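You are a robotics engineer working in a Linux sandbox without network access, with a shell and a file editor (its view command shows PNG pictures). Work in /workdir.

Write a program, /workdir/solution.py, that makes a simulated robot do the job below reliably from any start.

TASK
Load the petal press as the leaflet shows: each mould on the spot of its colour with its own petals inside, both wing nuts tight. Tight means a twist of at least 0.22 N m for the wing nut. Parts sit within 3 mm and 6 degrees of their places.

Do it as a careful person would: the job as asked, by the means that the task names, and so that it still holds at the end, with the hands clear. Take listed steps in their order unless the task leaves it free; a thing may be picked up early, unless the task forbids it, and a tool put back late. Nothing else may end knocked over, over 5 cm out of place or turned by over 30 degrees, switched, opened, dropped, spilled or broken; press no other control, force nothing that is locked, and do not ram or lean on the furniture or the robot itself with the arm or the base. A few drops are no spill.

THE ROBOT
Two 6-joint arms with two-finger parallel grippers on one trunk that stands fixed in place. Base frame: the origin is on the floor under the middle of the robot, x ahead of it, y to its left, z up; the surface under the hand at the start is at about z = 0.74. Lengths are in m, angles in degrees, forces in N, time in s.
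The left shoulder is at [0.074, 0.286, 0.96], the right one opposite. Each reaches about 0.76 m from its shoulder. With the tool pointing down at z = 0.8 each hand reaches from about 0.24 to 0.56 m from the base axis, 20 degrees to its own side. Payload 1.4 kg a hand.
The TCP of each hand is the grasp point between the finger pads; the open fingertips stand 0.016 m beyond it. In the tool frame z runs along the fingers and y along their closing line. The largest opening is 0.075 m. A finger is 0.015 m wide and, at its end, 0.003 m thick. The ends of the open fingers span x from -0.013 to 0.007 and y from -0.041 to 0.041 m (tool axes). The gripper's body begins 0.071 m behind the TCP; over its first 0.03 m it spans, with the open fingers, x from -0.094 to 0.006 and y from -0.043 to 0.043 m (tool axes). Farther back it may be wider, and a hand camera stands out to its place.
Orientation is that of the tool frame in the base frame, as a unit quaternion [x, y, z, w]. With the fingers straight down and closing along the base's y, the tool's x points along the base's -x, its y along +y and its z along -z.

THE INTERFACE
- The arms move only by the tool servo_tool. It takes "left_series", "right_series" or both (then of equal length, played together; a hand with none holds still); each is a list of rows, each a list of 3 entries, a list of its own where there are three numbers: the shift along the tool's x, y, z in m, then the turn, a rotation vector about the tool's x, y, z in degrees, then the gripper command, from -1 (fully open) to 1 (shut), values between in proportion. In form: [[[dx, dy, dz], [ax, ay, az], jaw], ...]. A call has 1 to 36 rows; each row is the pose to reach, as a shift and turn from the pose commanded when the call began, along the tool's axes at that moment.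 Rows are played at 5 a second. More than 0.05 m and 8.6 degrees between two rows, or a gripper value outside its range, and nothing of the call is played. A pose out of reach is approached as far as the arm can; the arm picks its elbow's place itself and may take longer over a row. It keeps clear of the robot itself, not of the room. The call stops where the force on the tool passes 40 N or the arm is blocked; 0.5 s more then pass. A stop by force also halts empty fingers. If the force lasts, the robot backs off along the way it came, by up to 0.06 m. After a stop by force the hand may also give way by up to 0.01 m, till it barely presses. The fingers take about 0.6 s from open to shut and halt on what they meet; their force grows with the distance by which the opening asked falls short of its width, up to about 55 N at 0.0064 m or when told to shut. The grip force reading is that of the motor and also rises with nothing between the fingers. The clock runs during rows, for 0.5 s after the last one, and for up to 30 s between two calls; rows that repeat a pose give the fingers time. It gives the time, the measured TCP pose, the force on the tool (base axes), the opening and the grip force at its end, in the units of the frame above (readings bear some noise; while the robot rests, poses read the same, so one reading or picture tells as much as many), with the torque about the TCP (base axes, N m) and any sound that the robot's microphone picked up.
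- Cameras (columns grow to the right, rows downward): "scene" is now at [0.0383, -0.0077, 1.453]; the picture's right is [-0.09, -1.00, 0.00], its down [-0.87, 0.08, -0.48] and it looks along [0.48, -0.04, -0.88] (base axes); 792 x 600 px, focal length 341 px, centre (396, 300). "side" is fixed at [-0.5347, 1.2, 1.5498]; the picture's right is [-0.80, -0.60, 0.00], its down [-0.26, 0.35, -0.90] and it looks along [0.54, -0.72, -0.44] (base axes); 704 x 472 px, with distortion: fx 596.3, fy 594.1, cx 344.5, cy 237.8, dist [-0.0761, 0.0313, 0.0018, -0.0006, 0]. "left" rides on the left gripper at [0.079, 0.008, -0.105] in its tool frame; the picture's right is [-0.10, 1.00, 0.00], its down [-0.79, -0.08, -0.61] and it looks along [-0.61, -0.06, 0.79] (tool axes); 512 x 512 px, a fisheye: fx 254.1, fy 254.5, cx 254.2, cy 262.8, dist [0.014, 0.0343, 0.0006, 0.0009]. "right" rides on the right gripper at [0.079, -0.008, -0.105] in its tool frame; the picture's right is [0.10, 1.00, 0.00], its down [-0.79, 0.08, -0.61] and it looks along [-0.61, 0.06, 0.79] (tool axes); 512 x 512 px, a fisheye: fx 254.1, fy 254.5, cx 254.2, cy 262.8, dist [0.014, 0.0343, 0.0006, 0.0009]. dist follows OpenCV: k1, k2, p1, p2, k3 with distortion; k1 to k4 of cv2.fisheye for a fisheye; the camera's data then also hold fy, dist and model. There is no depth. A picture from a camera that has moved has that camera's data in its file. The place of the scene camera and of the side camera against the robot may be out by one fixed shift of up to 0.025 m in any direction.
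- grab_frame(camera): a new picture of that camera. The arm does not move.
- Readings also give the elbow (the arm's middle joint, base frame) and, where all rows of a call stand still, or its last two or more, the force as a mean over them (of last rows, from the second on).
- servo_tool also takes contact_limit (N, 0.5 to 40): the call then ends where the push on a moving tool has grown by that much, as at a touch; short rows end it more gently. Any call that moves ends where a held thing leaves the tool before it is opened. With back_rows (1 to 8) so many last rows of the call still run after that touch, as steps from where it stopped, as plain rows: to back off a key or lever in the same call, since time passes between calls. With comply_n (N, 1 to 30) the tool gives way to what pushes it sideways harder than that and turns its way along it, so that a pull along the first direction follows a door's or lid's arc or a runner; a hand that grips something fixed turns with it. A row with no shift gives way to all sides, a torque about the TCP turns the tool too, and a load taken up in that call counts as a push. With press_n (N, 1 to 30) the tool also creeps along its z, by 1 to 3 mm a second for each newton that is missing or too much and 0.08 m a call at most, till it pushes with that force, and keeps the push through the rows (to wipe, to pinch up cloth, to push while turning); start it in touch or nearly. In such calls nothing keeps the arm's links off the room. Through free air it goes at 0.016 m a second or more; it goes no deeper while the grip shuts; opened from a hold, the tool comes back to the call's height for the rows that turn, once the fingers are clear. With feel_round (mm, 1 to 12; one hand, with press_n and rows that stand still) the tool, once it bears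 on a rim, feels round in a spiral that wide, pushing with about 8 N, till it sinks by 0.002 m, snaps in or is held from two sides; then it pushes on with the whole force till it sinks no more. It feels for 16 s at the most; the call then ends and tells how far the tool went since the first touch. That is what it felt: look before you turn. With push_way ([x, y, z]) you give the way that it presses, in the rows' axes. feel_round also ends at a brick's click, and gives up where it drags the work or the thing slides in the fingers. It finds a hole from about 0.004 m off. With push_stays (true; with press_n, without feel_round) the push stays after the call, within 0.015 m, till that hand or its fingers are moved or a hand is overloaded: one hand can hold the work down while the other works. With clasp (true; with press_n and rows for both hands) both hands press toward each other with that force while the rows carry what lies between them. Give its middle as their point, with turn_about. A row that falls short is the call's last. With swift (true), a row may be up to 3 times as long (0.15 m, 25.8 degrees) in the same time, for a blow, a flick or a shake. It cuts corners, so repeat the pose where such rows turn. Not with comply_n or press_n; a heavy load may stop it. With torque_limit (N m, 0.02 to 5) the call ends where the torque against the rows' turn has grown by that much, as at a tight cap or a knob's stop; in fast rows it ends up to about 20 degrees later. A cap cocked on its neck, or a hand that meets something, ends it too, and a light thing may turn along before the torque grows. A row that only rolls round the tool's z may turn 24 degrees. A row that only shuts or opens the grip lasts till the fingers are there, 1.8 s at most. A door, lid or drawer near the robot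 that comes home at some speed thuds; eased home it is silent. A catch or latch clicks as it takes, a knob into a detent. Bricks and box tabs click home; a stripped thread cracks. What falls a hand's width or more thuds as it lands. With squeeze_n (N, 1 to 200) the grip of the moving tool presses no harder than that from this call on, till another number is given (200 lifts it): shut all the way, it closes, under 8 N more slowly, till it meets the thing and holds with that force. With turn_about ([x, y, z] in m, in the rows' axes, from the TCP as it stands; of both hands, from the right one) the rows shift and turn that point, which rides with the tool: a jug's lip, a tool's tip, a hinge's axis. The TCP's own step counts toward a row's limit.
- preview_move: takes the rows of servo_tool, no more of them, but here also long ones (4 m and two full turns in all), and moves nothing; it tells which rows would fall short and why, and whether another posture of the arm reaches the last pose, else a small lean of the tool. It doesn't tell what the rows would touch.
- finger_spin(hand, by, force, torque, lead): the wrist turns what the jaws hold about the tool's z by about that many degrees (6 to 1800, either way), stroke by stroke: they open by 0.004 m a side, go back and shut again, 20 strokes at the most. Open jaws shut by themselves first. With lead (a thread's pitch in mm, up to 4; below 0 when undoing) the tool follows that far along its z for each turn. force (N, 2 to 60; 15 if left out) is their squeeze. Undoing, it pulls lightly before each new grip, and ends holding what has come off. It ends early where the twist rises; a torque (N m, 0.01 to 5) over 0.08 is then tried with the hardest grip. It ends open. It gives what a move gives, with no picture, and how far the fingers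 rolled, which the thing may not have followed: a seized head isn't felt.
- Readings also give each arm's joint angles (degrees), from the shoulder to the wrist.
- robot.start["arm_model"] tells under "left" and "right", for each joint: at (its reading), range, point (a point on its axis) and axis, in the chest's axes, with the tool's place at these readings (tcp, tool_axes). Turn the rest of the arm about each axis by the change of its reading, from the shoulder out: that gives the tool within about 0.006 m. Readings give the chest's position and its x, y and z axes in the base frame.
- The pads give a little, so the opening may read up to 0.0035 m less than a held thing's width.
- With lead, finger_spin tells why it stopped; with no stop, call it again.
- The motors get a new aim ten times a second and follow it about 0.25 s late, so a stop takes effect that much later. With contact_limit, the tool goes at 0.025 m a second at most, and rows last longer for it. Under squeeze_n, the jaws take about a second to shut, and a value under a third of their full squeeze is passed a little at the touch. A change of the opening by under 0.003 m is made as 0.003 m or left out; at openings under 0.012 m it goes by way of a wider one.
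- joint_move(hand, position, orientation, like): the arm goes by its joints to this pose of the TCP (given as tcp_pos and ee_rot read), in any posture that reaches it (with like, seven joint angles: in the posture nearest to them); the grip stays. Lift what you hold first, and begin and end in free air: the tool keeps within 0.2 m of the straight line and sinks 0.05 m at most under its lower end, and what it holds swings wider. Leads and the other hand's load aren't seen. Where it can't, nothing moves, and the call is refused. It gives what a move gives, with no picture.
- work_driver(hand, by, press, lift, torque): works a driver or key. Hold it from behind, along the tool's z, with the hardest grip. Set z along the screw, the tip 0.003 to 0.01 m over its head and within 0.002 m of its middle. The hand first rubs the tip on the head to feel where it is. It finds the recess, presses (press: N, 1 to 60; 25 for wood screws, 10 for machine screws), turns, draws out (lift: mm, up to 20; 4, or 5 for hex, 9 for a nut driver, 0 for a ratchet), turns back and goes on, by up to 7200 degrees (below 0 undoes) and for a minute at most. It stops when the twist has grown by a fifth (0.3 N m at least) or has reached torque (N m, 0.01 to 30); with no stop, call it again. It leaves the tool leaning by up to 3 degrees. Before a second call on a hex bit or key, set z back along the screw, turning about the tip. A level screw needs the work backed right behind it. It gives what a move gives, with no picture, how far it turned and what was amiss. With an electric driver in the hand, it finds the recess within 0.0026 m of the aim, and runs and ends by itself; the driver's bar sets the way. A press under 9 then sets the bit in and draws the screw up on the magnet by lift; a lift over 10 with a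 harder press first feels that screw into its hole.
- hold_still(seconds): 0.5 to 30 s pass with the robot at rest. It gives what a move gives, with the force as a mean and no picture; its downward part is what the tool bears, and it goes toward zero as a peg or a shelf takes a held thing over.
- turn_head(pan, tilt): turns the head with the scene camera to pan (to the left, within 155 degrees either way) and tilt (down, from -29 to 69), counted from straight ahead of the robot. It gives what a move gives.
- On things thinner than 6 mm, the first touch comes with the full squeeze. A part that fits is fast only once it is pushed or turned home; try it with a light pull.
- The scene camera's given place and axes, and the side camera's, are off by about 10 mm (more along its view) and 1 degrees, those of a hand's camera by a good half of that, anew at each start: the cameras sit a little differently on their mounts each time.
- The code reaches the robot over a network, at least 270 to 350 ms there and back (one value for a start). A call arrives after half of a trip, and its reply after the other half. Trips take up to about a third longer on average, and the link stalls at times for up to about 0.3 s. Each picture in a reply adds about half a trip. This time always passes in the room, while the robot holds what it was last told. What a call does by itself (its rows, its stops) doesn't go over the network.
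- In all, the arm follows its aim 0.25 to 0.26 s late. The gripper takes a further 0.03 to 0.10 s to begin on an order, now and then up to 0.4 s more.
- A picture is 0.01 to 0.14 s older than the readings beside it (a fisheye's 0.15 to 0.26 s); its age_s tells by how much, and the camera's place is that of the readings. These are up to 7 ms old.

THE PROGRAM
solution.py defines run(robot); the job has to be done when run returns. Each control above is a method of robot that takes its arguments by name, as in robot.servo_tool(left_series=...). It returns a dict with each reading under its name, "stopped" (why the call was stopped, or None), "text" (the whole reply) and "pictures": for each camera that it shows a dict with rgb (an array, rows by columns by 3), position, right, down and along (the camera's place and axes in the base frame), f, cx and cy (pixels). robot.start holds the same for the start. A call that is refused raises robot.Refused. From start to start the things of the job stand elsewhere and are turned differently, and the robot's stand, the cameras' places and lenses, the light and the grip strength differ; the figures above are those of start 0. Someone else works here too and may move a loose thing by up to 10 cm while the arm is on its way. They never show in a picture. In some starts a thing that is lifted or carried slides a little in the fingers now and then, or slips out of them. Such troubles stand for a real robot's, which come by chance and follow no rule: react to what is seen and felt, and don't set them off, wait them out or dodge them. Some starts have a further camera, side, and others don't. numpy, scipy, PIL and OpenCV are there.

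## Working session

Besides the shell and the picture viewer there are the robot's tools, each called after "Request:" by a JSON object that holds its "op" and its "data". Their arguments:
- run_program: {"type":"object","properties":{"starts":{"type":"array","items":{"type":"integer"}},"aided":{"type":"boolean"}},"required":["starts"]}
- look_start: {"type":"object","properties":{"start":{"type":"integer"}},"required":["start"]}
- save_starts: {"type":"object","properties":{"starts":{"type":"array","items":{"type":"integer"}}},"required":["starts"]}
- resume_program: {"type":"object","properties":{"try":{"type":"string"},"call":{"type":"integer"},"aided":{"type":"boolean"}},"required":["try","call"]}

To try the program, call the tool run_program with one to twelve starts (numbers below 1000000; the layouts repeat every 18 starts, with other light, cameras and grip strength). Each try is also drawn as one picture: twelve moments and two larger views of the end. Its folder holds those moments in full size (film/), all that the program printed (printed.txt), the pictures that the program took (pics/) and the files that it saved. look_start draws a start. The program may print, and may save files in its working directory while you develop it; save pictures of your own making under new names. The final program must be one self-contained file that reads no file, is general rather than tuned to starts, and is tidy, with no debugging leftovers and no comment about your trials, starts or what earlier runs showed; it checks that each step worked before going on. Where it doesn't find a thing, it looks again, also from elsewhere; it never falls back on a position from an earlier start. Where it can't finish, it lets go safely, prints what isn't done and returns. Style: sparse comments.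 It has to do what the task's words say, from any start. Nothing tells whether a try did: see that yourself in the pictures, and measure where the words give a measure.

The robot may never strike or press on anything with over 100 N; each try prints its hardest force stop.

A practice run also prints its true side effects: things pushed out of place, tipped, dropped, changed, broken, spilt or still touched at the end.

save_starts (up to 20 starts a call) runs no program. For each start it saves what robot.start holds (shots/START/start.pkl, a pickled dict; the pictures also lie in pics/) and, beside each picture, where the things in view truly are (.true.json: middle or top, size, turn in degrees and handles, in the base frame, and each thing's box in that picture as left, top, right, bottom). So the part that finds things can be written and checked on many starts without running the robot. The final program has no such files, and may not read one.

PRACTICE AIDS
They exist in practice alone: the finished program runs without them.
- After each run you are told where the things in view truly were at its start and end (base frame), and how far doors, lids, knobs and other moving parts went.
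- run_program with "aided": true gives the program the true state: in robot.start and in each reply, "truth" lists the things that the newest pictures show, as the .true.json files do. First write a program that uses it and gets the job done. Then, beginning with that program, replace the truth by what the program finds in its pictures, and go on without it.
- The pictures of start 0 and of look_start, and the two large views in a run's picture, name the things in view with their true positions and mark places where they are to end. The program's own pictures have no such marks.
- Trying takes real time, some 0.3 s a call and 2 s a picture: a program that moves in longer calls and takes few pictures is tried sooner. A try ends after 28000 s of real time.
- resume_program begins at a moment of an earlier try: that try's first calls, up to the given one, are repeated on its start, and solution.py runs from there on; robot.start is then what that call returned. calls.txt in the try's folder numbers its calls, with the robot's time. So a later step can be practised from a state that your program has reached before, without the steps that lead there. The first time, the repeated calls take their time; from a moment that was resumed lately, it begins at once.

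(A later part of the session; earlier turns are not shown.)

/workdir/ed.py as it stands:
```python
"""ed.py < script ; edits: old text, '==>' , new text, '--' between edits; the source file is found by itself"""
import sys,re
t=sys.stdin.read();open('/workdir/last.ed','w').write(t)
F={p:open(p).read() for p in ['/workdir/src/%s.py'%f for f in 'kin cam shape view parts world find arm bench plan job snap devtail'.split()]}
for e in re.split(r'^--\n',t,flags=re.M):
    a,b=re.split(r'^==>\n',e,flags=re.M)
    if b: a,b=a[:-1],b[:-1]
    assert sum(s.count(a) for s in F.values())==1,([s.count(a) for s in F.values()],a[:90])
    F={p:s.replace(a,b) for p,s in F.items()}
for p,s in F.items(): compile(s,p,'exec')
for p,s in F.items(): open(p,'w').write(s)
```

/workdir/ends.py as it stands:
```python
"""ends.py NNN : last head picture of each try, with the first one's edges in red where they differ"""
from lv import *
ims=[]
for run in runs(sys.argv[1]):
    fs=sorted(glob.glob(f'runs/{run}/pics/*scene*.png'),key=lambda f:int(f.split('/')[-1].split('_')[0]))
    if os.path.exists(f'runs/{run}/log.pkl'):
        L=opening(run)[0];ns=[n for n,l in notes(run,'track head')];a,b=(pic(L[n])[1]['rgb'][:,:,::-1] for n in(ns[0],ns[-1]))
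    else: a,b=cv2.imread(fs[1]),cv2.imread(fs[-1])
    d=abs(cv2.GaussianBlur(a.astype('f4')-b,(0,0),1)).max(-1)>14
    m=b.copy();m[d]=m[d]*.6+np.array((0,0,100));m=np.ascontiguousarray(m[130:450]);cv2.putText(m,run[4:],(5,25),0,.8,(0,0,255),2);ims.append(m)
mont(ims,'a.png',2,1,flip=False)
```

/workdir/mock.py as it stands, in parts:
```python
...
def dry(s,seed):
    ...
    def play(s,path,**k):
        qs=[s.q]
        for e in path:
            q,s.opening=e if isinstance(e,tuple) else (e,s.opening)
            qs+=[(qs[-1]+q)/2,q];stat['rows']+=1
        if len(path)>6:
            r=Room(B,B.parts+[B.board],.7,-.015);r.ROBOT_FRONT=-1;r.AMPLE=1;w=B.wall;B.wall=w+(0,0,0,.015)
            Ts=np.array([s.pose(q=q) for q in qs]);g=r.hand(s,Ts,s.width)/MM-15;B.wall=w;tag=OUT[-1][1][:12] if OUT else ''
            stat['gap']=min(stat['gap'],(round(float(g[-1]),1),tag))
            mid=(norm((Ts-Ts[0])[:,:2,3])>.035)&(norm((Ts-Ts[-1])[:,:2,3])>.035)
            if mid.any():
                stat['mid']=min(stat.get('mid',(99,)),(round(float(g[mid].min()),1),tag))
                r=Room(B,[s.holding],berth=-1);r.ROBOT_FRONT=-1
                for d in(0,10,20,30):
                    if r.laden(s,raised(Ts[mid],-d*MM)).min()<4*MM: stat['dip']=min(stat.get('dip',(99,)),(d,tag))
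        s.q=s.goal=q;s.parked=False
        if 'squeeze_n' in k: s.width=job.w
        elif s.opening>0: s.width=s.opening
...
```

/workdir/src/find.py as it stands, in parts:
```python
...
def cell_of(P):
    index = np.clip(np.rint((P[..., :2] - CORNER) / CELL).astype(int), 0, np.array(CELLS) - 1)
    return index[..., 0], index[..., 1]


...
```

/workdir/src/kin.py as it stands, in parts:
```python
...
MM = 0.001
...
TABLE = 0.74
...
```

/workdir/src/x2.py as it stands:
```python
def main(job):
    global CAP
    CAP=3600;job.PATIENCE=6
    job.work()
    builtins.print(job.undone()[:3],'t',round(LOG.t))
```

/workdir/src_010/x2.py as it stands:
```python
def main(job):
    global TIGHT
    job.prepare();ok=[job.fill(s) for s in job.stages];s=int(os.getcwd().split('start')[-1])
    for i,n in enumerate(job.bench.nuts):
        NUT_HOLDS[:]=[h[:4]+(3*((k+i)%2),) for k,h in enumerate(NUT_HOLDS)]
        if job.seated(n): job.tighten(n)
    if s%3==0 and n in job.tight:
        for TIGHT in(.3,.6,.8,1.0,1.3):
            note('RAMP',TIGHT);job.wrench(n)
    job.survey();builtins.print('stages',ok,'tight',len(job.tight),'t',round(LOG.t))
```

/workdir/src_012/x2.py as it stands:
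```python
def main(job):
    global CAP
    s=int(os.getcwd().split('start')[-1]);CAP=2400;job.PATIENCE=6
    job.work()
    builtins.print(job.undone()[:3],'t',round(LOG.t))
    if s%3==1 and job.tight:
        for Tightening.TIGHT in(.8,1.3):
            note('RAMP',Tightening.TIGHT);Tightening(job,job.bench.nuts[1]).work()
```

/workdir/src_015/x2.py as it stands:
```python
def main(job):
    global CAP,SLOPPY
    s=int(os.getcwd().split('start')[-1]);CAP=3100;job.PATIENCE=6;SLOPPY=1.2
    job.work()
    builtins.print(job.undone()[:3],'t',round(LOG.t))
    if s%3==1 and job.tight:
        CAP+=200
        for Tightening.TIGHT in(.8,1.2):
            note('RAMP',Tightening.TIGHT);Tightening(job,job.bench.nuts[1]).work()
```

```bash
cd /workdir && python ed.py <<'E'
        leaflet = bench.from_tall[cell_of(mapped)] - 5 * MM - self.berth
        gap = np.minimum.reduce([np.maximum(leaflet, (leaflet + 9 * MM) / 6), wall, P[..., 0] - self.ROBOT_FRONT])
==>
        leaflet = bench.from_tall[cell_of(mapped)] - radii
        leaflet = np.maximum(leaflet - self.berth, 0.4 * MM + leaflet / 10) + radii
        gap = np.minimum.reduce([leaflet, wall, P[..., 0] - self.ROBOT_FRONT])
--
floor=TABLE, berth=0.0):
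==>
floor=TABLE, berth=0.009):
--
for berth in (-0.01, 0.012))
==>
for berth in (-0.005, 0.02))
E
sed -i 's/,.7,-.015);/,.7,-.015);pass;/' mock.py; ./build.sh x2.py;  (python -u mock.py 7 10 12 4 > m1.txt 2>&1 &); python -u mock.py 15 2 14 11 > m2.txt 2>&1; sleep 30; cat m1.txt m2.txt | cut -c1-220
```

```text
== 7 0 41 s {'rows': 6620, 'gap': (9,), 'mid': (20.0, 'yellow lower')} [23, 12]
    blu:l28/5x tea:l0/9x> whi:l39/12> yel:l44/25> yel:l0/6x> blu:l34/6 whi:l-10/8x> Wl14/155 Wr14/190
== 10 0 57 s {'rows': 6113, 'gap': (-1.8, 'nut 1'), 'mid': (17.4, 'blue lid')} [12, 13]
    tea:l0/6x> yel:r34/7x blu:l-28/7x> whi:l39/18> nut:r44/10 nut:r-36/16> Wr14/190 Wr14/190
== 12 0 62 s {'rows': 5906, 'gap': (3.4, 'yellow lid'), 'mid': (4.4, 'sleeve 2')} [12, 12]
    yel:r8/6 blu:l0/6x> yel:l39/9x> whi:l-36/18> sle:r-42/7 Wr14/190 Wl14/190
== 4 0 61 s {'rows': 5929, 'gap': (8.1, 'white lower '), 'mid': (23.0, 'blue lid')} [12, 13]
    tea:l34/6x yel:l34/6 yel:l0/6> blu:l-20/6x> Wr14/190 Wl14/190
== 15 0 45 s {'rows': 5919, 'gap': (2.4, 'orange petal'), 'mid': (17.6, 'teal lower m')} [12, 12]
    yel:l-20/6x> tea:l34/18> pur:r0/5 tea:l0/5x> Wr14/190 Wl14/190
== 2 0 55 s {'rows': 7045, 'gap': (3.0, 'blue lid'), 'mid': (29.4, 'teal lower m')} [13, 24]
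    blu:l34/7x yel:l8/8> whi:l0/12> whi:l28/8x tea:l39/14x> tea:r15/6x pin:r34/6 whi:l28/5x yel:l0/7x> blu:l0/12x> blu:r-20/8 tea:l34/12> tea:r22/5 cla:r28/6 was:r34/6 nut:r39/8 Wr14/190 Wl34/120
== 14 0 54 s {'rows': 6242, 'gap': (9,), 'mid': (18.4, 'nut 1')} [12, 12]
    yel:l34/6 pin:r34/6 pur:r15/6 yel:l0/6> tea:l34/9> sle:r39/8 nut:r34/13> Wr14/190 Wl14/189
== 11 0 68 s {'rows': 6077, 'gap': (6.0, 'blue lower m'), 'mid': (23.7, 'white lower '), 'dip': (30, 'left')} [12, 12]
    whi:l-28/8x> blu:l44/11 blu:l8/5x yel:l-20/6x> nut:r28/12> Wl14/190 Wr14/189
```

```bash
cd /workdir && python ed.py <<'E'
    shares = np.linspace(0, 1, 2 * n + 3)
==>
    arc = np.linspace(0, math.pi, 3 * n + 3)
    shares = (1 - np.cos(arc)) / 2
--
np.minimum(1, 4 * np.minimum(shares, 1 - shares))
==>
np.minimum(1, 1.25 * np.sin(arc))
E
./build.sh x2.py;  (python -u mock.py 12 10 q > m1.txt 2>&1 &); python -u mock.py 15 11 q > m2.txt 2>&1; sleep 25; cat m1.txt m2.txt | cut -c1-220; grep -n "^def route" -A24 src/plan.py
```

```text
== 12 0 84 s {'rows': 5978, 'gap': (3.4, 'yellow lid'), 'mid': (10.2, 'white lid')} [12, 12]
== 10 0 63 s {'rows': 6197, 'gap': (-1.8, 'nut 1'), 'mid': (28.0, 'blue lid')} [12, 13]
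== 15 0 56 s {'rows': 5998, 'gap': (2.4, 'orange petal'), 'mid': (25.2, 'teal lower m')} [12, 12]
== 11 0 88 s {'rows': 6174, 'gap': (6.0, 'blue lower m'), 'mid': (23.0, 'washer 1'), 'dip': (30, 'left')} [12, 12]
130:def route(bench, arm, T):
131-    """Joint poses that lead to T as low and as straight as is safe."""
132-    q0, q1 = arm.ready if arm.parked else arm.q, arm.near(T)
133-    start = arm.pose(q=q0)
134-    n = int(max(norm((T - start)[:3, 3]) / 0.035, norm(untwist(inv(start) @ T)[3:]) / 0.13, abs(q1 - q0)[5] / 0.2))
135-    arc = np.linspace(0, math.pi, 3 * n + 3)
136-    shares = (1 - np.cos(arc)) / 2
137-    line = np.array([pose(arm.pose(q=q0 + s * (q1 - q0))[:3, :3], (start + s * (T - start))[:3, 3]) for s in shares])
138-    narrow, wide = (Room(bench, [arm.holding], TABLE + 0.015 * (n > 1), berth) for berth in (-0.005, 0.02))
139-    dip, lifts, ways = 0.034 if norm((T - start)[:2, 3]) > 0.06 else 0.018, np.arange(0, 0.14, 0.009), []
140-    for bulge in (0, -0.03, 0.03, -0.06, 0.06, -0.1, -0.15):
141-        way = shifted(line, np.outer(np.minimum(1, 1.25 * np.sin(arc)), (bulge, 0, 0)))
142-        gap = narrow.laden(arm, np.concatenate([raised(way, h - dip) for h in lifts]))
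143-        merit = gap.reshape(len(lifts), -1) - 0.02 * lifts[:, None]
144-        z = maximum_filter1d(way[:, 2, 3] + lifts[merit.argmax(0)], 3)
145-        way[:, 2, 3] = np.minimum(np.maximum.accumulate(z), np.maximum.accumulate(z[::-1])[::-1])
146-        path = [arm.near(P, 4 * DEG) for P in way]
147-        lack = wide.AMPLE - wide.laden(arm, np.array([raised(arm.pose(q=q), -6 * MM) for q in path]))
148-        ways.append((norm(lack ** 2) / wide.AMPLE + 0.02 * abs(bulge), path))
149-        if lack.max() < 2 * MM or n == 0:
150-            break
151-    return [arm.ready] * arm.parked + paced([q0, *min(ways, key=lambda w: w[0])[1], q1])
152-
153-
154-def best_of(costs):
```

Request:
{"op": "run_program", "data": {"starts": [36,37,38,39,41,43,44,45,46,48,49,51], "aided": true}}

```text
start 36: the program ran to its end; ended at 2208 s after 785 calls; force stops 0; side effects: none; picture: runs/017_start36/film.png
truly, at the start (base frame, m): petal press base middle [0.415, -0.099, 0.782], turned -89.0 degrees; white lower mould middle [0.468, 0.199, 0.753], turned -45.0 degrees; cosmos petal stack middle [0.421, -0.358, 0.759], turned -82.0 degrees; white mould lid middle [0.557, 0.192, 0.747], turned -143.0 degrees; blue lower mould middle [0.431, 0.101, 0.753], turned 27.0 degrees; rose petal stack middle [0.438, -0.46, 0.759], turned -82.0 degrees; blue mould lid middle [0.388, 0.358, 0.747], turned -47.0 degrees; teal lower mould middle [0.494, 0.293, 0.753], turned 92.0 degrees; poppy petal stack middle [0.415, -0.306, 0.759], turned -82.0 degrees; teal mould lid middle [0.373, 0.212, 0.747], turned -62.0 degrees; yellow lower mould middle [0.338, 0.122, 0.753], turned -98.0 degrees; lily petal stack middle [0.429, -0.409, 0.759], turned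 -82.0 degrees; yellow mould lid middle [0.313, 0.347, 0.747], turned -3.0 degrees; clamp bar middle [0.333, -0.123, 0.747], turned -90.0 degrees; stop sleeve middle [0.279, -0.285, 0.757], turned 20.0 degrees; thick washer middle [0.326, -0.309, 0.743], turned -65.0 degrees
truly, at the end (base frame, m): petal press base middle [0.415, -0.099, 0.782], turned -89.0 degrees; white lower mould middle [0.413, -0.026, 0.769], turned -89.0 degrees; cosmos petal stack middle [0.412, -0.025, 0.771], turned -89.0 degrees; white mould lid middle [0.413, -0.026, 0.782], turned -89.0 degrees; blue lower mould middle [0.414, -0.075, 0.769], turned -89.0 degrees; rose petal stack middle [0.416, -0.076, 0.771], turned -89.0 degrees; blue mould lid middle [0.414, -0.076, 0.782], turned -89.0 degrees; teal lower mould middle [0.416, -0.125, 0.769], turned -89.0 degrees; poppy petal stack middle [0.417, -0.124, 0.771], turned -89.0 degrees; teal mould lid middle [0.416, -0.124, 0.782], turned -89.0 degrees; yellow lower mould middle [0.416, -0.174, 0.769], turned -89.0 degrees; lily petal stack middle [0.418, -0.174, 0.771], turned -88.0 degrees; yellow mould lid middle [0.417, -0.174, 0.782], turned -89.0 degrees; clamp bar middle [0.415, -0.1, 0.797], turned -89.0 degrees; stop sleeve middle [0.412, 0.024, 0.773], turned -98.0 degrees; thick washer middle [0.416, -0.223, 0.806], turned -142.0 degrees
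[] t 2207
real 3085 cpu 149 calls 785

start 37: the program ran to its end; ended at 2166 s after 762 calls; force stops 0; side effects: none; picture: runs/017_start37/film.png
truly, at the start (base frame, m): petal press base middle [0.41, -0.017, 0.782], turned 84.0 degrees; white lower mould middle [0.518, 0.297, 0.753], turned 25.0 degrees; cosmos petal stack middle [0.445, -0.267, 0.759], turned -87.0 degrees; white mould lid middle [0.318, 0.2, 0.747], turned 143.0 degrees; blue lower mould middle [0.319, 0.323, 0.753], turned 49.0 degrees; rose petal stack middle [0.452, -0.37, 0.759], turned -87.0 degrees; blue mould lid middle [0.428, 0.434, 0.747], turned 60.0 degrees; teal lower mould middle [0.441, 0.345, 0.753], turned 100.0 degrees; poppy petal stack middle [0.443, -0.215, 0.759], turned -87.0 degrees; teal mould lid middle [0.592, 0.425, 0.747], turned -62.0 degrees; yellow lower mould middle [0.429, 0.234, 0.753], turned -29.0 degrees; lily petal stack middle [0.448, -0.319, 0.759], turned -87.0 degrees; yellow mould lid middle [0.342, 0.447, 0.747], turned 24.0 degrees; clamp bar middle [0.307, -0.037, 0.747], turned 94.0 degrees; stop sleeve middle [0.495, 0.063, 0.757], turned 66.0 degrees; thick washer middle [0.325, -0.295, 0.743], turned -148.0 degrees
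truly, at the end (base frame, m): petal press base middle [0.41, -0.017, 0.782], turned 84.0 degrees; white lower mould middle [0.402, -0.091, 0.769], turned 84.0 degrees; cosmos petal stack middle [0.402, -0.091, 0.771], turned 85.0 degrees; white mould lid middle [0.402, -0.091, 0.782], turned 84.0 degrees; blue lower mould middle [0.408, -0.041, 0.769], turned 84.0 degrees; rose petal stack middle [0.407, -0.041, 0.771], turned 85.0 degrees; blue mould lid middle [0.408, -0.041, 0.782], turned 84.0 degrees; teal lower mould middle [0.412, 0.008, 0.769], turned 84.0 degrees; poppy petal stack middle [0.41, 0.007, 0.771], turned 83.0 degrees; teal mould lid middle [0.412, 0.008, 0.782], turned 84.0 degrees; yellow lower mould middle [0.417, 0.058, 0.769], turned 84.0 degrees; lily petal stack middle [0.416, 0.058, 0.771], turned 83.0 degrees; yellow mould lid middle [0.417, 0.058, 0.782], turned 84.0 degrees; clamp bar middle [0.41, -0.017, 0.797], turned 84.0 degrees; stop sleeve middle [0.423, 0.106, 0.773], turned 60.0 degrees; thick washer middle [0.397, -0.14, 0.806], turned 100.0 degrees
[] t 2166
real 2940 cpu 131 calls 762

start 38: the program ran to its end; ended at 2993 s after 1134 calls; force stops 0; side effects: none; picture: runs/017_start38/film.png
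truly, at the start (base frame, m): petal press base middle [0.561, -0.074, 0.782], turned -92.0 degrees; white lower mould middle [0.524, 0.377, 0.753], turned 151.0 degrees; cosmos petal stack middle [0.525, -0.351, 0.759], turned -75.0 degrees; white mould lid middle [0.418, 0.161, 0.747], turned -28.0 degrees; blue lower mould middle [0.565, 0.127, 0.753], turned -100.0 degrees; rose petal stack middle [0.554, -0.451, 0.759], turned -75.0 degrees; blue mould lid middle [0.408, 0.389, 0.747], turned -107.0 degrees; teal lower mould middle [0.667, 0.235, 0.753], turned 55.0 degrees; poppy petal stack middle [0.513, -0.301, 0.759], turned -75.0 degrees; teal mould lid middle [0.655, 0.367, 0.747], turned -28.0 degrees; yellow lower mould middle [0.565, 0.235, 0.753], turned -144.0 degrees; lily petal stack middle [0.539, -0.402, 0.759], turned -75.0 degrees; yellow mould lid middle [0.467, 0.243, 0.747], turned -69.0 degrees; clamp bar middle [0.465, -0.031, 0.747], turned -98.0 degrees; stop sleeve middle [0.389, -0.098, 0.757], turned 127.0 degrees; thick washer middle [0.481, -0.219, 0.743], turned -59.0 degrees
truly, at the end (base frame, m): petal press base middle [0.561, -0.074, 0.782], turned -92.0 degrees; white lower mould middle [0.563, 0.001, 0.769], turned -92.0 degrees; cosmos petal stack middle [0.563, 0.0, 0.771], turned -91.0 degrees; white mould lid middle [0.563, 0.002, 0.782], turned -90.0 degrees; blue lower mould middle [0.562, -0.05, 0.769], turned -92.0 degrees; rose petal stack middle [0.563, -0.05, 0.771], turned -93.0 degrees; blue mould lid middle [0.562, -0.05, 0.782], turned -93.0 degrees; teal lower mould middle [0.561, -0.098, 0.769], turned -92.0 degrees; poppy petal stack middle [0.561, -0.098, 0.771], turned -92.0 degrees; teal mould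 lid middle [0.561, -0.098, 0.782], turned -91.0 degrees; yellow lower mould middle [0.559, -0.147, 0.769], turned -92.0 degrees; lily petal stack middle [0.561, -0.147, 0.771], turned -90.0 degrees; yellow mould lid middle [0.559, -0.148, 0.782], turned -91.0 degrees; clamp bar middle [0.56, -0.073, 0.797], turned -92.0 degrees; stop sleeve middle [0.564, 0.05, 0.773], turned 140.0 degrees; thick washer middle [0.557, -0.198, 0.806], turned -37.0 degrees
[] t 2992
real 3675 cpu 177 calls 1134

start 39: the program ran to its end; ended at 809 s after 251 calls; force stops 0; side effects: none; picture: runs/017_start39/film.png
truly, at the start (base frame, m): petal press base middle [0.4, -0.15, 0.782], turned -90.0 degrees; white lower mould middle [0.487, 0.3, 0.753], turned 155.0 degrees; cosmos petal stack middle [0.303, -0.422, 0.759], turned -74.0 degrees; white mould lid middle [0.29, -0.231, 0.747], turned -20.0 degrees; blue lower mould middle [0.4, 0.035, 0.753], turned -94.0 degrees; rose petal stack middle [0.333, -0.522, 0.759], turned -74.0 degrees; blue mould lid middle [0.34, 0.298, 0.747], turned -76.0 degrees; teal lower mould middle [0.44, 0.214, 0.753], turned 158.0 degrees; poppy petal stack middle [0.291, -0.372, 0.759], turned -74.0 degrees; teal mould lid middle [0.495, 0.114, 0.747], turned -153.0 degrees; yellow lower mould middle [0.387, 0.136, 0.753], turned -88.0 degrees; lily petal stack middle [0.318, -0.472, 0.759], turned -74.0 degrees; yellow mould lid middle [0.308, 0.088, 0.747], turned -140.0 degrees; clamp bar middle [0.234, 0.021, 0.747], turned -90.0 degrees; stop sleeve middle [0.315, -0.154, 0.757], turned -32.0 degrees; thick washer middle [0.218, -0.474, 0.743], turned 43.0 degrees
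truly, at the end (base frame, m): petal press base middle [0.4, -0.15, 0.782], turned -90.0 degrees; white lower mould middle [0.4, -0.075, 0.769], turned -90.0 degrees; cosmos petal stack middle [0.303, -0.422, 0.759], turned -74.0 degrees; white mould lid middle [0.29, -0.231, 0.747], turned -20.0 degrees; blue lower mould middle [0.401, -0.125, 0.769], turned -90.0 degrees; rose petal stack middle [0.333, -0.522, 0.759], turned -74.0 degrees; blue mould lid middle [0.34, 0.298, 0.747], turned -76.0 degrees; teal lower mould middle [0.4, -0.175, 0.769], turned -90.0 degrees; poppy petal stack middle [0.291, -0.372, 0.759], turned -74.0 degrees; teal mould lid middle [0.495, 0.114, 0.747], turned -153.0 degrees; yellow lower mould middle [0.36, 0.081, 0.76], turned -27.0 degrees; lily petal stack middle [0.318, -0.472, 0.759], turned -74.0 degrees; yellow mould lid middle [0.305, 0.089, 0.747], turned -142.0 degrees; clamp bar middle [0.234, 0.021, 0.747], turned -90.0 degrees; stop sleeve middle [0.315, -0.154, 0.757], turned -32.0 degrees; thick washer middle [0.218, -0.474, 0.743], turned 43.0 degrees
['yellow lower mould is not fitted', 'pink petal stack is not fitted', 'red petal stack is not fitted'] t 808
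real 928 cpu 102 calls 251

start 41: the program ran to its end; ended at 2878 s after 1046 calls; force stops 0; side effects: none; picture: runs/017_start41/film.png
truly, at the start (base frame, m): petal press base middle [0.522, -0.111, 0.782], turned -89.0 degrees; white lower mould middle [0.593, 0.345, 0.753], turned -50.0 degrees; cosmos petal stack middle [0.544, -0.394, 0.759], turned -95.0 degrees; white mould lid middle [0.42, 0.062, 0.747], turned -78.0 degrees; blue lower mould middle [0.573, 0.193, 0.753], turned -179.0 degrees; rose petal stack middle [0.537, -0.498, 0.759], turned -95.0 degrees; blue mould lid middle [0.392, 0.239, 0.747], turned -67.0 degrees; teal lower mould middle [0.48, 0.28, 0.753], turned -115.0 degrees; poppy petal stack middle [0.55, -0.342, 0.759], turned -95.0 degrees; teal mould lid middle [0.417, 0.153, 0.747], turned 37.0 degrees; yellow lower mould middle [0.664, 0.195, 0.753], turned 137.0 degrees; lily petal stack middle [0.541, -0.446, 0.759], turned -95.0 degrees; yellow mould lid middle [0.554, 0.096, 0.747], turned 86.0 degrees; clamp bar middle [0.431, -0.145, 0.747], turned -89.0 degrees; stop sleeve middle [0.379, -0.097, 0.757], turned -51.0 degrees; thick washer middle [0.394, -0.332, 0.743], turned -6.0 degrees
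truly, at the end (base frame, m): petal press base middle [0.521, -0.111, 0.782], turned -90.0 degrees; white lower mould middle [0.52, -0.037, 0.769], turned -90.0 degrees; cosmos petal stack middle [0.52, -0.037, 0.771], turned -89.0 degrees; white mould lid middle [0.521, -0.037, 0.782], turned -90.0 degrees; blue lower mould middle [0.521, -0.086, 0.769], turned -90.0 degrees; rose petal stack middle [0.522, -0.086, 0.771], turned -91.0 degrees; blue mould lid middle [0.521, -0.086, 0.782], turned -89.0 degrees; teal lower mould middle [0.522, -0.136, 0.769], turned -90.0 degrees; poppy petal stack middle [0.524, -0.136, 0.771], turned -90.0 degrees; teal mould lid middle [0.522, -0.137, 0.782], turned -89.0 degrees; yellow lower mould middle [0.522, -0.185, 0.769], turned -90.0 degrees; lily petal stack middle [0.523, -0.185, 0.771], turned -90.0 degrees; yellow mould lid middle [0.523, -0.185, 0.782], turned -90.0 degrees; clamp bar middle [0.522, -0.111, 0.797], turned 90.0 degrees; stop sleeve middle [0.523, -0.235, 0.773], turned -96.0 degrees; thick washer middle [0.522, -0.235, 0.806], turned 173.0 degrees
[] t 2877
real 3637 cpu 176 calls 1046

start 43: the program ran to its end; ended at 2933 s after 1100 calls; force stops 0; side effects: none; picture: runs/017_start43/film.png
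truly, at the start (base frame, m): petal press base middle [0.508, -0.094, 0.782], turned -88.0 degrees; white lower mould middle [0.69, 0.231, 0.753], turned -164.0 degrees; cosmos petal stack middle [0.537, -0.353, 0.759], turned -86.0 degrees; white mould lid middle [0.603, 0.352, 0.747], turned 159.0 degrees; blue lower mould middle [0.566, 0.115, 0.753], turned -132.0 degrees; rose petal stack middle [0.547, -0.456, 0.759], turned -86.0 degrees; blue mould lid middle [0.497, 0.338, 0.747], turned 49.0 degrees; teal lower mould middle [0.395, 0.324, 0.753], turned -176.0 degrees; poppy petal stack middle [0.535, -0.301, 0.759], turned -86.0 degrees; teal mould lid middle [0.415, 0.121, 0.747], turned -49.0 degrees; yellow lower mould middle [0.696, 0.129, 0.753], turned -174.0 degrees; lily petal stack middle [0.542, -0.404, 0.759], turned -86.0 degrees; yellow mould lid middle [0.481, 0.254, 0.747], turned 147.0 degrees; clamp bar middle [0.408, -0.113, 0.747], turned 94.0 degrees; stop sleeve middle [0.39, -0.405, 0.757], turned 0.0 degrees; thick washer middle [0.466, -0.49, 0.743], turned -72.0 degrees
truly, at the end (base frame, m): petal press base middle [0.508, -0.094, 0.782], turned -88.0 degrees; white lower mould middle [0.505, -0.02, 0.769], turned -88.0 degrees; cosmos petal stack middle [0.505, -0.02, 0.771], turned -89.0 degrees; white mould lid middle [0.505, -0.02, 0.782], turned -88.0 degrees; blue lower mould middle [0.506, -0.07, 0.769], turned -88.0 degrees; rose petal stack middle [0.507, -0.069, 0.771], turned -88.0 degrees; blue mould lid middle [0.506, -0.07, 0.782], turned -88.0 degrees; teal lower mould middle [0.508, -0.119, 0.769], turned -88.0 degrees; poppy petal stack middle [0.51, -0.119, 0.771], turned -88.0 degrees; teal mould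 lid middle [0.508, -0.12, 0.782], turned -89.0 degrees; yellow lower mould middle [0.509, -0.168, 0.769], turned -88.0 degrees; lily petal stack middle [0.51, -0.167, 0.771], turned -87.0 degrees; yellow mould lid middle [0.509, -0.168, 0.782], turned -89.0 degrees; clamp bar middle [0.507, -0.095, 0.797], turned 92.0 degrees; stop sleeve middle [0.511, -0.218, 0.773], turned 2.0 degrees; thick washer middle [0.503, 0.03, 0.806], turned 53.0 degrees
[] t 2932
real 3575 cpu 163 calls 1100

start 44: the program ran to its end; ended at 2599 s after 903 calls; force stops 0; side effects: none; picture: runs/017_start44/film.png
truly, at the start (base frame, m): petal press base middle [0.414, -0.002, 0.782], turned -89.0 degrees; white lower mould middle [0.306, 0.244, 0.753], turned 177.0 degrees; cosmos petal stack middle [0.396, -0.289, 0.759], turned -91.0 degrees; white mould lid middle [0.312, 0.138, 0.747], turned 98.0 degrees; blue lower mould middle [0.387, 0.227, 0.753], turned 149.0 degrees; rose petal stack middle [0.396, -0.393, 0.759], turned -91.0 degrees; blue mould lid middle [0.24, 0.404, 0.747], turned 92.0 degrees; teal lower mould middle [0.535, 0.334, 0.753], turned -46.0 degrees; poppy petal stack middle [0.398, -0.237, 0.759], turned -91.0 degrees; teal mould lid middle [0.234, 0.177, 0.747], turned 34.0 degrees; yellow lower mould middle [0.497, 0.232, 0.753], turned 48.0 degrees; lily petal stack middle [0.396, -0.341, 0.759], turned -91.0 degrees; yellow mould lid middle [0.403, 0.365, 0.747], turned 153.0 degrees; clamp bar middle [0.274, -0.059, 0.747], turned -91.0 degrees; stop sleeve middle [0.55, -0.4, 0.757], turned 26.0 degrees; thick washer middle [0.319, -0.267, 0.743], turned -4.0 degrees
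truly, at the end (base frame, m): petal press base middle [0.413, -0.002, 0.782], turned -89.0 degrees; white lower mould middle [0.412, 0.072, 0.769], turned -89.0 degrees; cosmos petal stack middle [0.412, 0.072, 0.771], turned -90.0 degrees; white mould lid middle [0.413, 0.071, 0.782], turned -89.0 degrees; blue lower mould middle [0.412, 0.022, 0.769], turned -89.0 degrees; rose petal stack middle [0.414, 0.022, 0.771], turned -88.0 degrees; blue mould lid middle [0.412, 0.022, 0.782], turned -89.0 degrees; teal lower mould middle [0.414, -0.027, 0.769], turned -89.0 degrees; poppy petal stack middle [0.416, -0.028, 0.771], turned -89.0 degrees; teal mould lid middle [0.414, -0.028, 0.782], turned -89.0 degrees; yellow lower mould middle [0.414, -0.076, 0.769], turned -89.0 degrees; lily petal stack middle [0.415, -0.076, 0.771], turned -89.0 degrees; yellow mould lid middle [0.413, -0.076, 0.782], turned -89.0 degrees; clamp bar middle [0.413, -0.002, 0.797], turned -89.0 degrees; stop sleeve middle [0.412, 0.122, 0.773], turned -47.0 degrees; thick washer middle [0.414, -0.126, 0.806], turned 73.0 degrees
[] t 2598
real 3345 cpu 204 calls 903

start 45: the program ran to its end; ended at 2233 s after 772 calls; force stops 0; side effects: none; picture: runs/017_start45/film.png
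truly, at the start (base frame, m): petal press base middle [0.404, 0.013, 0.782], turned -89.0 degrees; white lower mould middle [0.388, 0.298, 0.753], turned 87.0 degrees; cosmos petal stack middle [0.405, -0.274, 0.759], turned -90.0 degrees; white mould lid middle [0.29, 0.187, 0.747], turned 117.0 degrees; blue lower mould middle [0.398, 0.224, 0.753], turned 116.0 degrees; rose petal stack middle [0.407, -0.378, 0.759], turned -90.0 degrees; blue mould lid middle [0.296, 0.444, 0.747], turned 143.0 degrees; teal lower mould middle [0.41, 0.455, 0.753], turned -33.0 degrees; poppy petal stack middle [0.407, -0.222, 0.759], turned -90.0 degrees; teal mould lid middle [0.291, 0.267, 0.747], turned -80.0 degrees; yellow lower mould middle [0.472, 0.361, 0.753], turned 162.0 degrees; lily petal stack middle [0.406, -0.326, 0.759], turned -90.0 degrees; yellow mould lid middle [0.266, 0.346, 0.747], turned -94.0 degrees; clamp bar middle [0.271, -0.019, 0.747], turned -93.0 degrees; stop sleeve middle [0.347, -0.314, 0.757], turned -96.0 degrees; thick washer middle [0.291, -0.308, 0.743], turned -59.0 degrees
truly, at the end (base frame, m): petal press base middle [0.404, 0.013, 0.782], turned -90.0 degrees; white lower mould middle [0.404, 0.086, 0.769], turned -90.0 degrees; cosmos petal stack middle [0.404, 0.086, 0.771], turned -90.0 degrees; white mould lid middle [0.405, 0.086, 0.782], turned -90.0 degrees; blue lower mould middle [0.404, 0.037, 0.769], turned -90.0 degrees; rose petal stack middle [0.406, 0.037, 0.771], turned -90.0 degrees; blue mould lid middle [0.404, 0.037, 0.782], turned -90.0 degrees; teal lower mould middle [0.404, -0.013, 0.769], turned -90.0 degrees; poppy petal stack middle [0.406, -0.012, 0.771], turned -89.0 degrees; teal mould lid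 middle [0.404, -0.012, 0.782], turned -89.0 degrees; yellow lower mould middle [0.405, -0.061, 0.769], turned -89.0 degrees; lily petal stack middle [0.406, -0.061, 0.771], turned -89.0 degrees; yellow mould lid middle [0.405, -0.061, 0.782], turned -89.0 degrees; clamp bar middle [0.404, 0.012, 0.797], turned -90.0 degrees; stop sleeve middle [0.406, -0.111, 0.773], turned -36.0 degrees; thick washer middle [0.405, -0.111, 0.806], turned 59.0 degrees
[] t 2232
real 3115 cpu 147 calls 772

start 46: the program ran to its end; ended at 2567 s after 897 calls; force stops 0; side effects: none; picture: runs/017_start46/film.png
truly, at the start (base frame, m): petal press base middle [0.474, -0.161, 0.782], turned -87.0 degrees; white lower mould middle [0.503, 0.151, 0.753], turned -89.0 degrees; cosmos petal stack middle [0.493, -0.41, 0.759], turned -93.0 degrees; white mould lid middle [0.636, 0.148, 0.747], turned -154.0 degrees; blue lower mould middle [0.477, 0.052, 0.753], turned -103.0 degrees; rose petal stack middle [0.49, -0.514, 0.759], turned -93.0 degrees; blue mould lid middle [0.619, 0.255, 0.747], turned -154.0 degrees; teal lower mould middle [0.443, 0.3, 0.753], turned 29.0 degrees; poppy petal stack middle [0.497, -0.358, 0.759], turned -93.0 degrees; teal mould lid middle [0.369, 0.103, 0.747], turned -68.0 degrees; yellow lower mould middle [0.415, 0.183, 0.753], turned 3.0 degrees; lily petal stack middle [0.491, -0.462, 0.759], turned -93.0 degrees; yellow mould lid middle [0.335, 0.202, 0.747], turned 90.0 degrees; clamp bar middle [0.348, -0.144, 0.747], turned -95.0 degrees; stop sleeve middle [0.388, -0.511, 0.757], turned 95.0 degrees; thick washer middle [0.409, -0.555, 0.743], turned -166.0 degrees
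truly, at the end (base frame, m): petal press base middle [0.474, -0.161, 0.782], turned -87.0 degrees; white lower mould middle [0.471, -0.087, 0.769], turned -87.0 degrees; cosmos petal stack middle [0.472, -0.087, 0.771], turned -87.0 degrees; white mould lid middle [0.471, -0.087, 0.782], turned -87.0 degrees; blue lower mould middle [0.473, -0.136, 0.769], turned -87.0 degrees; rose petal stack middle [0.474, -0.137, 0.771], turned -86.0 degrees; blue mould lid middle [0.473, -0.137, 0.782], turned -87.0 degrees; teal lower mould middle [0.476, -0.186, 0.769], turned -87.0 degrees; poppy petal stack middle [0.478, -0.187, 0.771], turned -87.0 degrees; teal mould lid middle [0.476, -0.187, 0.782], turned -87.0 degrees; yellow lower mould middle [0.479, -0.235, 0.769], turned -86.0 degrees; lily petal stack middle [0.48, -0.234, 0.771], turned -86.0 degrees; yellow mould lid middle [0.479, -0.235, 0.782], turned -86.0 degrees; clamp bar middle [0.474, -0.161, 0.797], turned -87.0 degrees; stop sleeve middle [0.481, -0.285, 0.773], turned 144.0 degrees; thick washer middle [0.467, -0.038, 0.806], turned -88.0 degrees
[] t 2567
real 3366 cpu 176 calls 897

start 48: the program ran to its end; ended at 2549 s after 900 calls; force stops 0; side effects: none; picture: runs/017_start48/film.png
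truly, at the start (base frame, m): petal press base middle [0.381, -0.108, 0.782], turned -94.0 degrees; white lower mould middle [0.405, 0.117, 0.753], turned -172.0 degrees; cosmos petal stack middle [0.407, -0.374, 0.759], turned -90.0 degrees; white mould lid middle [0.535, 0.149, 0.747], turned 16.0 degrees; blue lower mould middle [0.309, 0.235, 0.753], turned -34.0 degrees; rose petal stack middle [0.407, -0.478, 0.759], turned -90.0 degrees; blue mould lid middle [0.294, 0.322, 0.747], turned 143.0 degrees; teal lower mould middle [0.423, 0.247, 0.753], turned 10.0 degrees; poppy petal stack middle [0.408, -0.322, 0.759], turned -90.0 degrees; teal mould lid middle [0.326, 0.141, 0.747], turned 162.0 degrees; yellow lower mould middle [0.245, 0.116, 0.753], turned 98.0 degrees; lily petal stack middle [0.407, -0.426, 0.759], turned -90.0 degrees; yellow mould lid middle [0.53, 0.232, 0.747], turned -131.0 degrees; clamp bar middle [0.273, -0.109, 0.747], turned -90.0 degrees; stop sleeve middle [0.267, -0.535, 0.757], turned -5.0 degrees; thick washer middle [0.326, -0.351, 0.743], turned 127.0 degrees
truly, at the end (base frame, m): petal press base middle [0.381, -0.109, 0.782], turned -94.0 degrees; white lower mould middle [0.385, -0.034, 0.769], turned -94.0 degrees; cosmos petal stack middle [0.385, -0.035, 0.771], turned -94.0 degrees; white mould lid middle [0.385, -0.034, 0.782], turned -94.0 degrees; blue lower mould middle [0.383, -0.084, 0.769], turned -95.0 degrees; rose petal stack middle [0.385, -0.085, 0.771], turned -93.0 degrees; blue mould lid middle [0.383, -0.084, 0.782], turned -94.0 degrees; teal lower mould middle [0.378, -0.133, 0.769], turned -94.0 degrees; poppy petal stack middle [0.379, -0.133, 0.771], turned -93.0 degrees; teal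 mould lid middle [0.379, -0.132, 0.782], turned -94.0 degrees; yellow lower mould middle [0.375, -0.183, 0.769], turned -94.0 degrees; lily petal stack middle [0.377, -0.183, 0.771], turned -95.0 degrees; yellow mould lid middle [0.376, -0.183, 0.782], turned -95.0 degrees; clamp bar middle [0.381, -0.108, 0.797], turned -94.0 degrees; stop sleeve middle [0.371, -0.233, 0.773], turned 158.0 degrees; thick washer middle [0.39, 0.015, 0.806], turned -72.0 degrees
[] t 2549
real 3267 cpu 183 calls 900

start 49: the program ran to its end; ended at 2439 s after 837 calls; force stops 0; side effects: none; picture: runs/017_start49/film.png
truly, at the start (base frame, m): petal press base middle [0.496, 0.042, 0.782], turned -94.0 degrees; white lower mould middle [0.51, 0.45, 0.753], turned 93.0 degrees; cosmos petal stack middle [0.486, -0.213, 0.759], turned -89.0 degrees; white mould lid middle [0.365, 0.258, 0.747], turned -98.0 degrees; blue lower mould middle [0.513, 0.246, 0.753], turned 13.0 degrees; rose petal stack middle [0.489, -0.317, 0.759], turned -89.0 degrees; blue mould lid middle [0.373, 0.494, 0.747], turned -113.0 degrees; teal lower mould middle [0.595, 0.339, 0.753], turned 180.0 degrees; poppy petal stack middle [0.486, -0.161, 0.759], turned -89.0 degrees; teal mould lid middle [0.349, 0.393, 0.747], turned 89.0 degrees; yellow lower mould middle [0.49, 0.334, 0.753], turned -15.0 degrees; lily petal stack middle [0.487, -0.265, 0.759], turned -89.0 degrees; yellow mould lid middle [0.607, 0.459, 0.747], turned 35.0 degrees; clamp bar middle [0.403, 0.053, 0.747], turned 89.0 degrees; stop sleeve middle [0.418, -0.116, 0.757], turned 179.0 degrees; thick washer middle [0.359, -0.22, 0.743], turned -74.0 degrees
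truly, at the end (base frame, m): petal press base middle [0.496, 0.042, 0.782], turned -94.0 degrees; white lower mould middle [0.501, 0.116, 0.769], turned -95.0 degrees; cosmos petal stack middle [0.502, 0.116, 0.771], turned -95.0 degrees; white mould lid middle [0.501, 0.117, 0.782], turned -95.0 degrees; blue lower mould middle [0.497, 0.067, 0.769], turned -94.0 degrees; rose petal stack middle [0.498, 0.066, 0.771], turned -95.0 degrees; blue mould lid middle [0.497, 0.066, 0.782], turned -95.0 degrees; teal lower mould middle [0.493, 0.017, 0.769], turned -94.0 degrees; poppy petal stack middle [0.495, 0.017, 0.771], turned -93.0 degrees; teal mould lid middle [0.493, 0.017, 0.782], turned -94.0 degrees; yellow lower mould middle [0.49, -0.031, 0.769], turned -94.0 degrees; lily petal stack middle [0.49, -0.032, 0.771], turned -96.0 degrees; yellow mould lid middle [0.49, -0.031, 0.782], turned -94.0 degrees; clamp bar middle [0.496, 0.042, 0.797], turned 86.0 degrees; stop sleeve middle [0.504, 0.167, 0.773], turned -141.0 degrees; thick washer middle [0.487, -0.082, 0.806], turned 139.0 degrees
[] t 2439
real 3196 cpu 153 calls 837

start 51: the program ran to its end; ended at 2229 s after 802 calls; force stops 0; side effects: none; picture: runs/017_start51/film.png
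truly, at the start (base frame, m): petal press base middle [0.417, -0.168, 0.782], turned -92.0 degrees; white lower mould middle [0.459, 0.038, 0.753], turned -120.0 degrees; cosmos petal stack middle [0.499, -0.47, 0.759], turned -113.0 degrees; white mould lid middle [0.383, 0.137, 0.747], turned -109.0 degrees; blue lower mould middle [0.279, -0.164, 0.753], turned 167.0 degrees; rose petal stack middle [0.459, -0.567, 0.759], turned -113.0 degrees; blue mould lid middle [0.41, 0.268, 0.747], turned -82.0 degrees; teal lower mould middle [0.581, 0.125, 0.753], turned -79.0 degrees; poppy petal stack middle [0.52, -0.423, 0.759], turned -113.0 degrees; teal mould lid middle [0.325, 0.299, 0.747], turned -29.0 degrees; yellow lower mould middle [0.546, 0.248, 0.753], turned 143.0 degrees; lily petal stack middle [0.479, -0.518, 0.759], turned -113.0 degrees; yellow mould lid middle [0.383, 0.03, 0.747], turned 2.0 degrees; clamp bar middle [0.335, -0.17, 0.747], turned -90.0 degrees; stop sleeve middle [0.359, -0.349, 0.757], turned -78.0 degrees; thick washer middle [0.309, -0.479, 0.743], turned 179.0 degrees
truly, at the end (base frame, m): petal press base middle [0.417, -0.168, 0.782], turned -92.0 degrees; white lower mould middle [0.42, -0.095, 0.769], turned -92.0 degrees; cosmos petal stack middle [0.419, -0.095, 0.771], turned -93.0 degrees; white mould lid middle [0.42, -0.094, 0.782], turned -92.0 degrees; blue lower mould middle [0.418, -0.144, 0.769], turned -92.0 degrees; rose petal stack middle [0.419, -0.144, 0.771], turned -92.0 degrees; blue mould lid middle [0.418, -0.144, 0.782], turned -92.0 degrees; teal lower mould middle [0.416, -0.193, 0.769], turned -93.0 degrees; poppy petal stack middle [0.418, -0.194, 0.771], turned -93.0 degrees; teal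 mould lid middle [0.417, -0.193, 0.782], turned -92.0 degrees; yellow lower mould middle [0.415, -0.243, 0.769], turned -92.0 degrees; lily petal stack middle [0.416, -0.243, 0.771], turned -91.0 degrees; yellow mould lid middle [0.415, -0.243, 0.782], turned -91.0 degrees; clamp bar middle [0.416, -0.169, 0.797], turned -92.0 degrees; stop sleeve middle [0.413, -0.293, 0.773], turned 85.0 degrees; thick washer middle [0.413, -0.292, 0.806], turned 5.0 degrees
[] t 2228
real 3048 cpu 132 calls 802
```

```bash
cd /workdir && cp -r src src_017 && python ends.py 017; python sm.py 017 2>&1 | cut -c1-260 | head -150
```

```text
== 36 t 2207  |19 wM:l8 .. |46 bM:l15 . |66 tM:l22 . |89 yM:r8  <right arm stopped in row 8 (right hand): held thing left too> |108 yM:r8 . |131 bP:r8 .. |168 yP:r8 . |190 tP:r15 ..... |226 wP:r15 .... |268 wL:l34x .. |297 bL:l8 . |317 tL:l22 .. |341 yL:l0x>  
== 37 t 2166  |19 bM:l8x . |38 wM:l15x . |61 tM:l0 . |84 yM:l8 . |106 tP:r8 . |141 wP:r0 . |166 bP:r15 .. |202 yP:r22 ... |243 bL:l8x ... |277 yL:l-10 .. |301 wL:l22 .. |324 tL:l39x>  |345 tL:l0 . |367 S2:l-10 .. |389 S1:r-36 .. |420 BAR:r0 .. |445 W1:r0 ... |
== 38 t 2992  |22 bM:l34x .. |48 yM:l8>  |74 yM:r15x ... |107 wM:l0>  |129 wM:l28x . |148 tM:l39x>  |169 tM:r-10 .. |201 yP:r15 .... |241 tP:r22 ... |278 bP:r22 ... |316 wP:r34 ... |349 wL:l28x . |375 bL:l34x . |395 yL:l0x>  |418 yL:r15x ... |451 tL:l34>  |477
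== 39 t 808  |18 yM:r22x  <right arm stopped in row 13 (right hand): held thing left to> |39 bM:r15x . |61 yM:r0  <yM not as it was> |70 wM:l-10x>  |87 wM:r0 . |114 tM:l0x>  |135 tM:r-10  <tM has slipped out> |158 tM:r8 ... |191 yM:r8  <yM not as it was> |200 
== 41 t 2877  |21 bM:l34x . |43 wM:l28 . |69 tM:l8x>  |86 tM:r39 . |111 yM:l39>  |130 yM:r34 . |152 bP:r15 . |180 yP:r15 ... |209 wP:r15 ... |258 tP:r22 ... |287 wL:r15 . |305 tL:r22 .. |338 bL:l0>  |360 bL:r0 ..... |404 yL:l28x>  |426 yL:r0 .. |456 S2:r0 .. |
== 43 t 2932  |21 bM:l34x . |45 tM:l15x>  |62 tM:r28 . |86 wM:l44>  |106 wM:l28 . |129 yM:l44>  |150 yM:r28 . |180 yP:r8 ... |210 tP:r15 .... |249 bP:r15 ... |293 wP:r22 ....... |351 tL:r22x . |372 yL:l0x>  |395 yL:r0 . |423 bL:l0x>  |445 bL:r0 ....... |494 wL
== 44 t 2598  |19 bM:l15x . |41 wM:l0>  |57 wM:r8 . |81 yM:l34x>  |103 yM:l8 . |122 tM:l44x>  |142 tM:l8 . |164 bP:r15 . |188 yP:r15 . |210 tP:r22 . |230 wP:r22 ... |269 wL:l0>  |289 wL:l0 . |309 yL:l8>  |330 yL:r0 . |351 bL:l-28x>  |370 bL:l0 . |389 tL:l-28x>
== 45 t 2232  |20 tM:l0 .. |43 wM:l8 .. |67 bM:l15x>  |87 bM:l8 .. |110 yM:l0x>  |131 yM:l8 .. |154 bP:r15 .... |190 yP:r15 . |214 wP:r15 ... |247 tP:r22 .... |280 bL:l0 . |303 tL:l0 .. |327 yL:l8 . |347 wL:l-10 . |367 S2:l-10 .. |392 S1:r0 .. |416 BAR:l0 .. |
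== 46 t 2567  |19 wM:l28 ... |49 bM:r15  <things have moved near bM> |58 bM:r15  <things have moved near bM> |67 yM:l0x>  |87 yM:r0 . |109 tM:l8>  |131 tM:r0 . |152 bM:l8>  |177 bM:r0 . |198 bP:r15 .. |227 wP:r15 ..... |268 yP:r15 .. |299 tP:r22 .. |323 tL:r8 
== 48 t 2549  |19 bM:l8 ..... |54 tM:l15 .. |78 yM:l-10>  |95 yM:r0 . |115 wM:r15 . |138 bP:r8 .. |175 yP:r8 .... |212 wP:r15 . |237 tP:r22 .. |273 tL:r8 . |297 bL:l0>  <bL not as it was> |306 bL:l0x>  |324 bL:r0 .... |357 yL:l39x>  |382 yL:r0  <yL has slipped
== 49 t 2439  |21 wM:l0 . |44 bM:l15 . |64 yM:l22 . |90 tM:l22>  |108 tM:l15 . |131 yP:r8 ..... |185 tP:r15 ..... |223 bP:r28 . |253 wP:r0>  |272 wP:l15 . |297 wL:l0 . |317 bL:l0 . |341 tL:l-10 . |361 yL:l28 . |381 S2:l-10  <things have moved near S2> |389 S1:
== 51 t 2228  |19 wM:r22x .. |52 bM:r0 . |70 yM:l-20x>  |92 yM:r0 . |119 tM:l34>  |141 tM:r0 . |167 bP:r8 .. |196 yP:r8 . |218 wP:r15 .. |252 tP:r15 .... |292 yL:r8 . |315 wL:r15 .. |345 bL:l28 . |369 tL:l0x>  |387 tL:r0 . |408 S2:r0 .. |431 S1:r0 .. |453 BAR:
```

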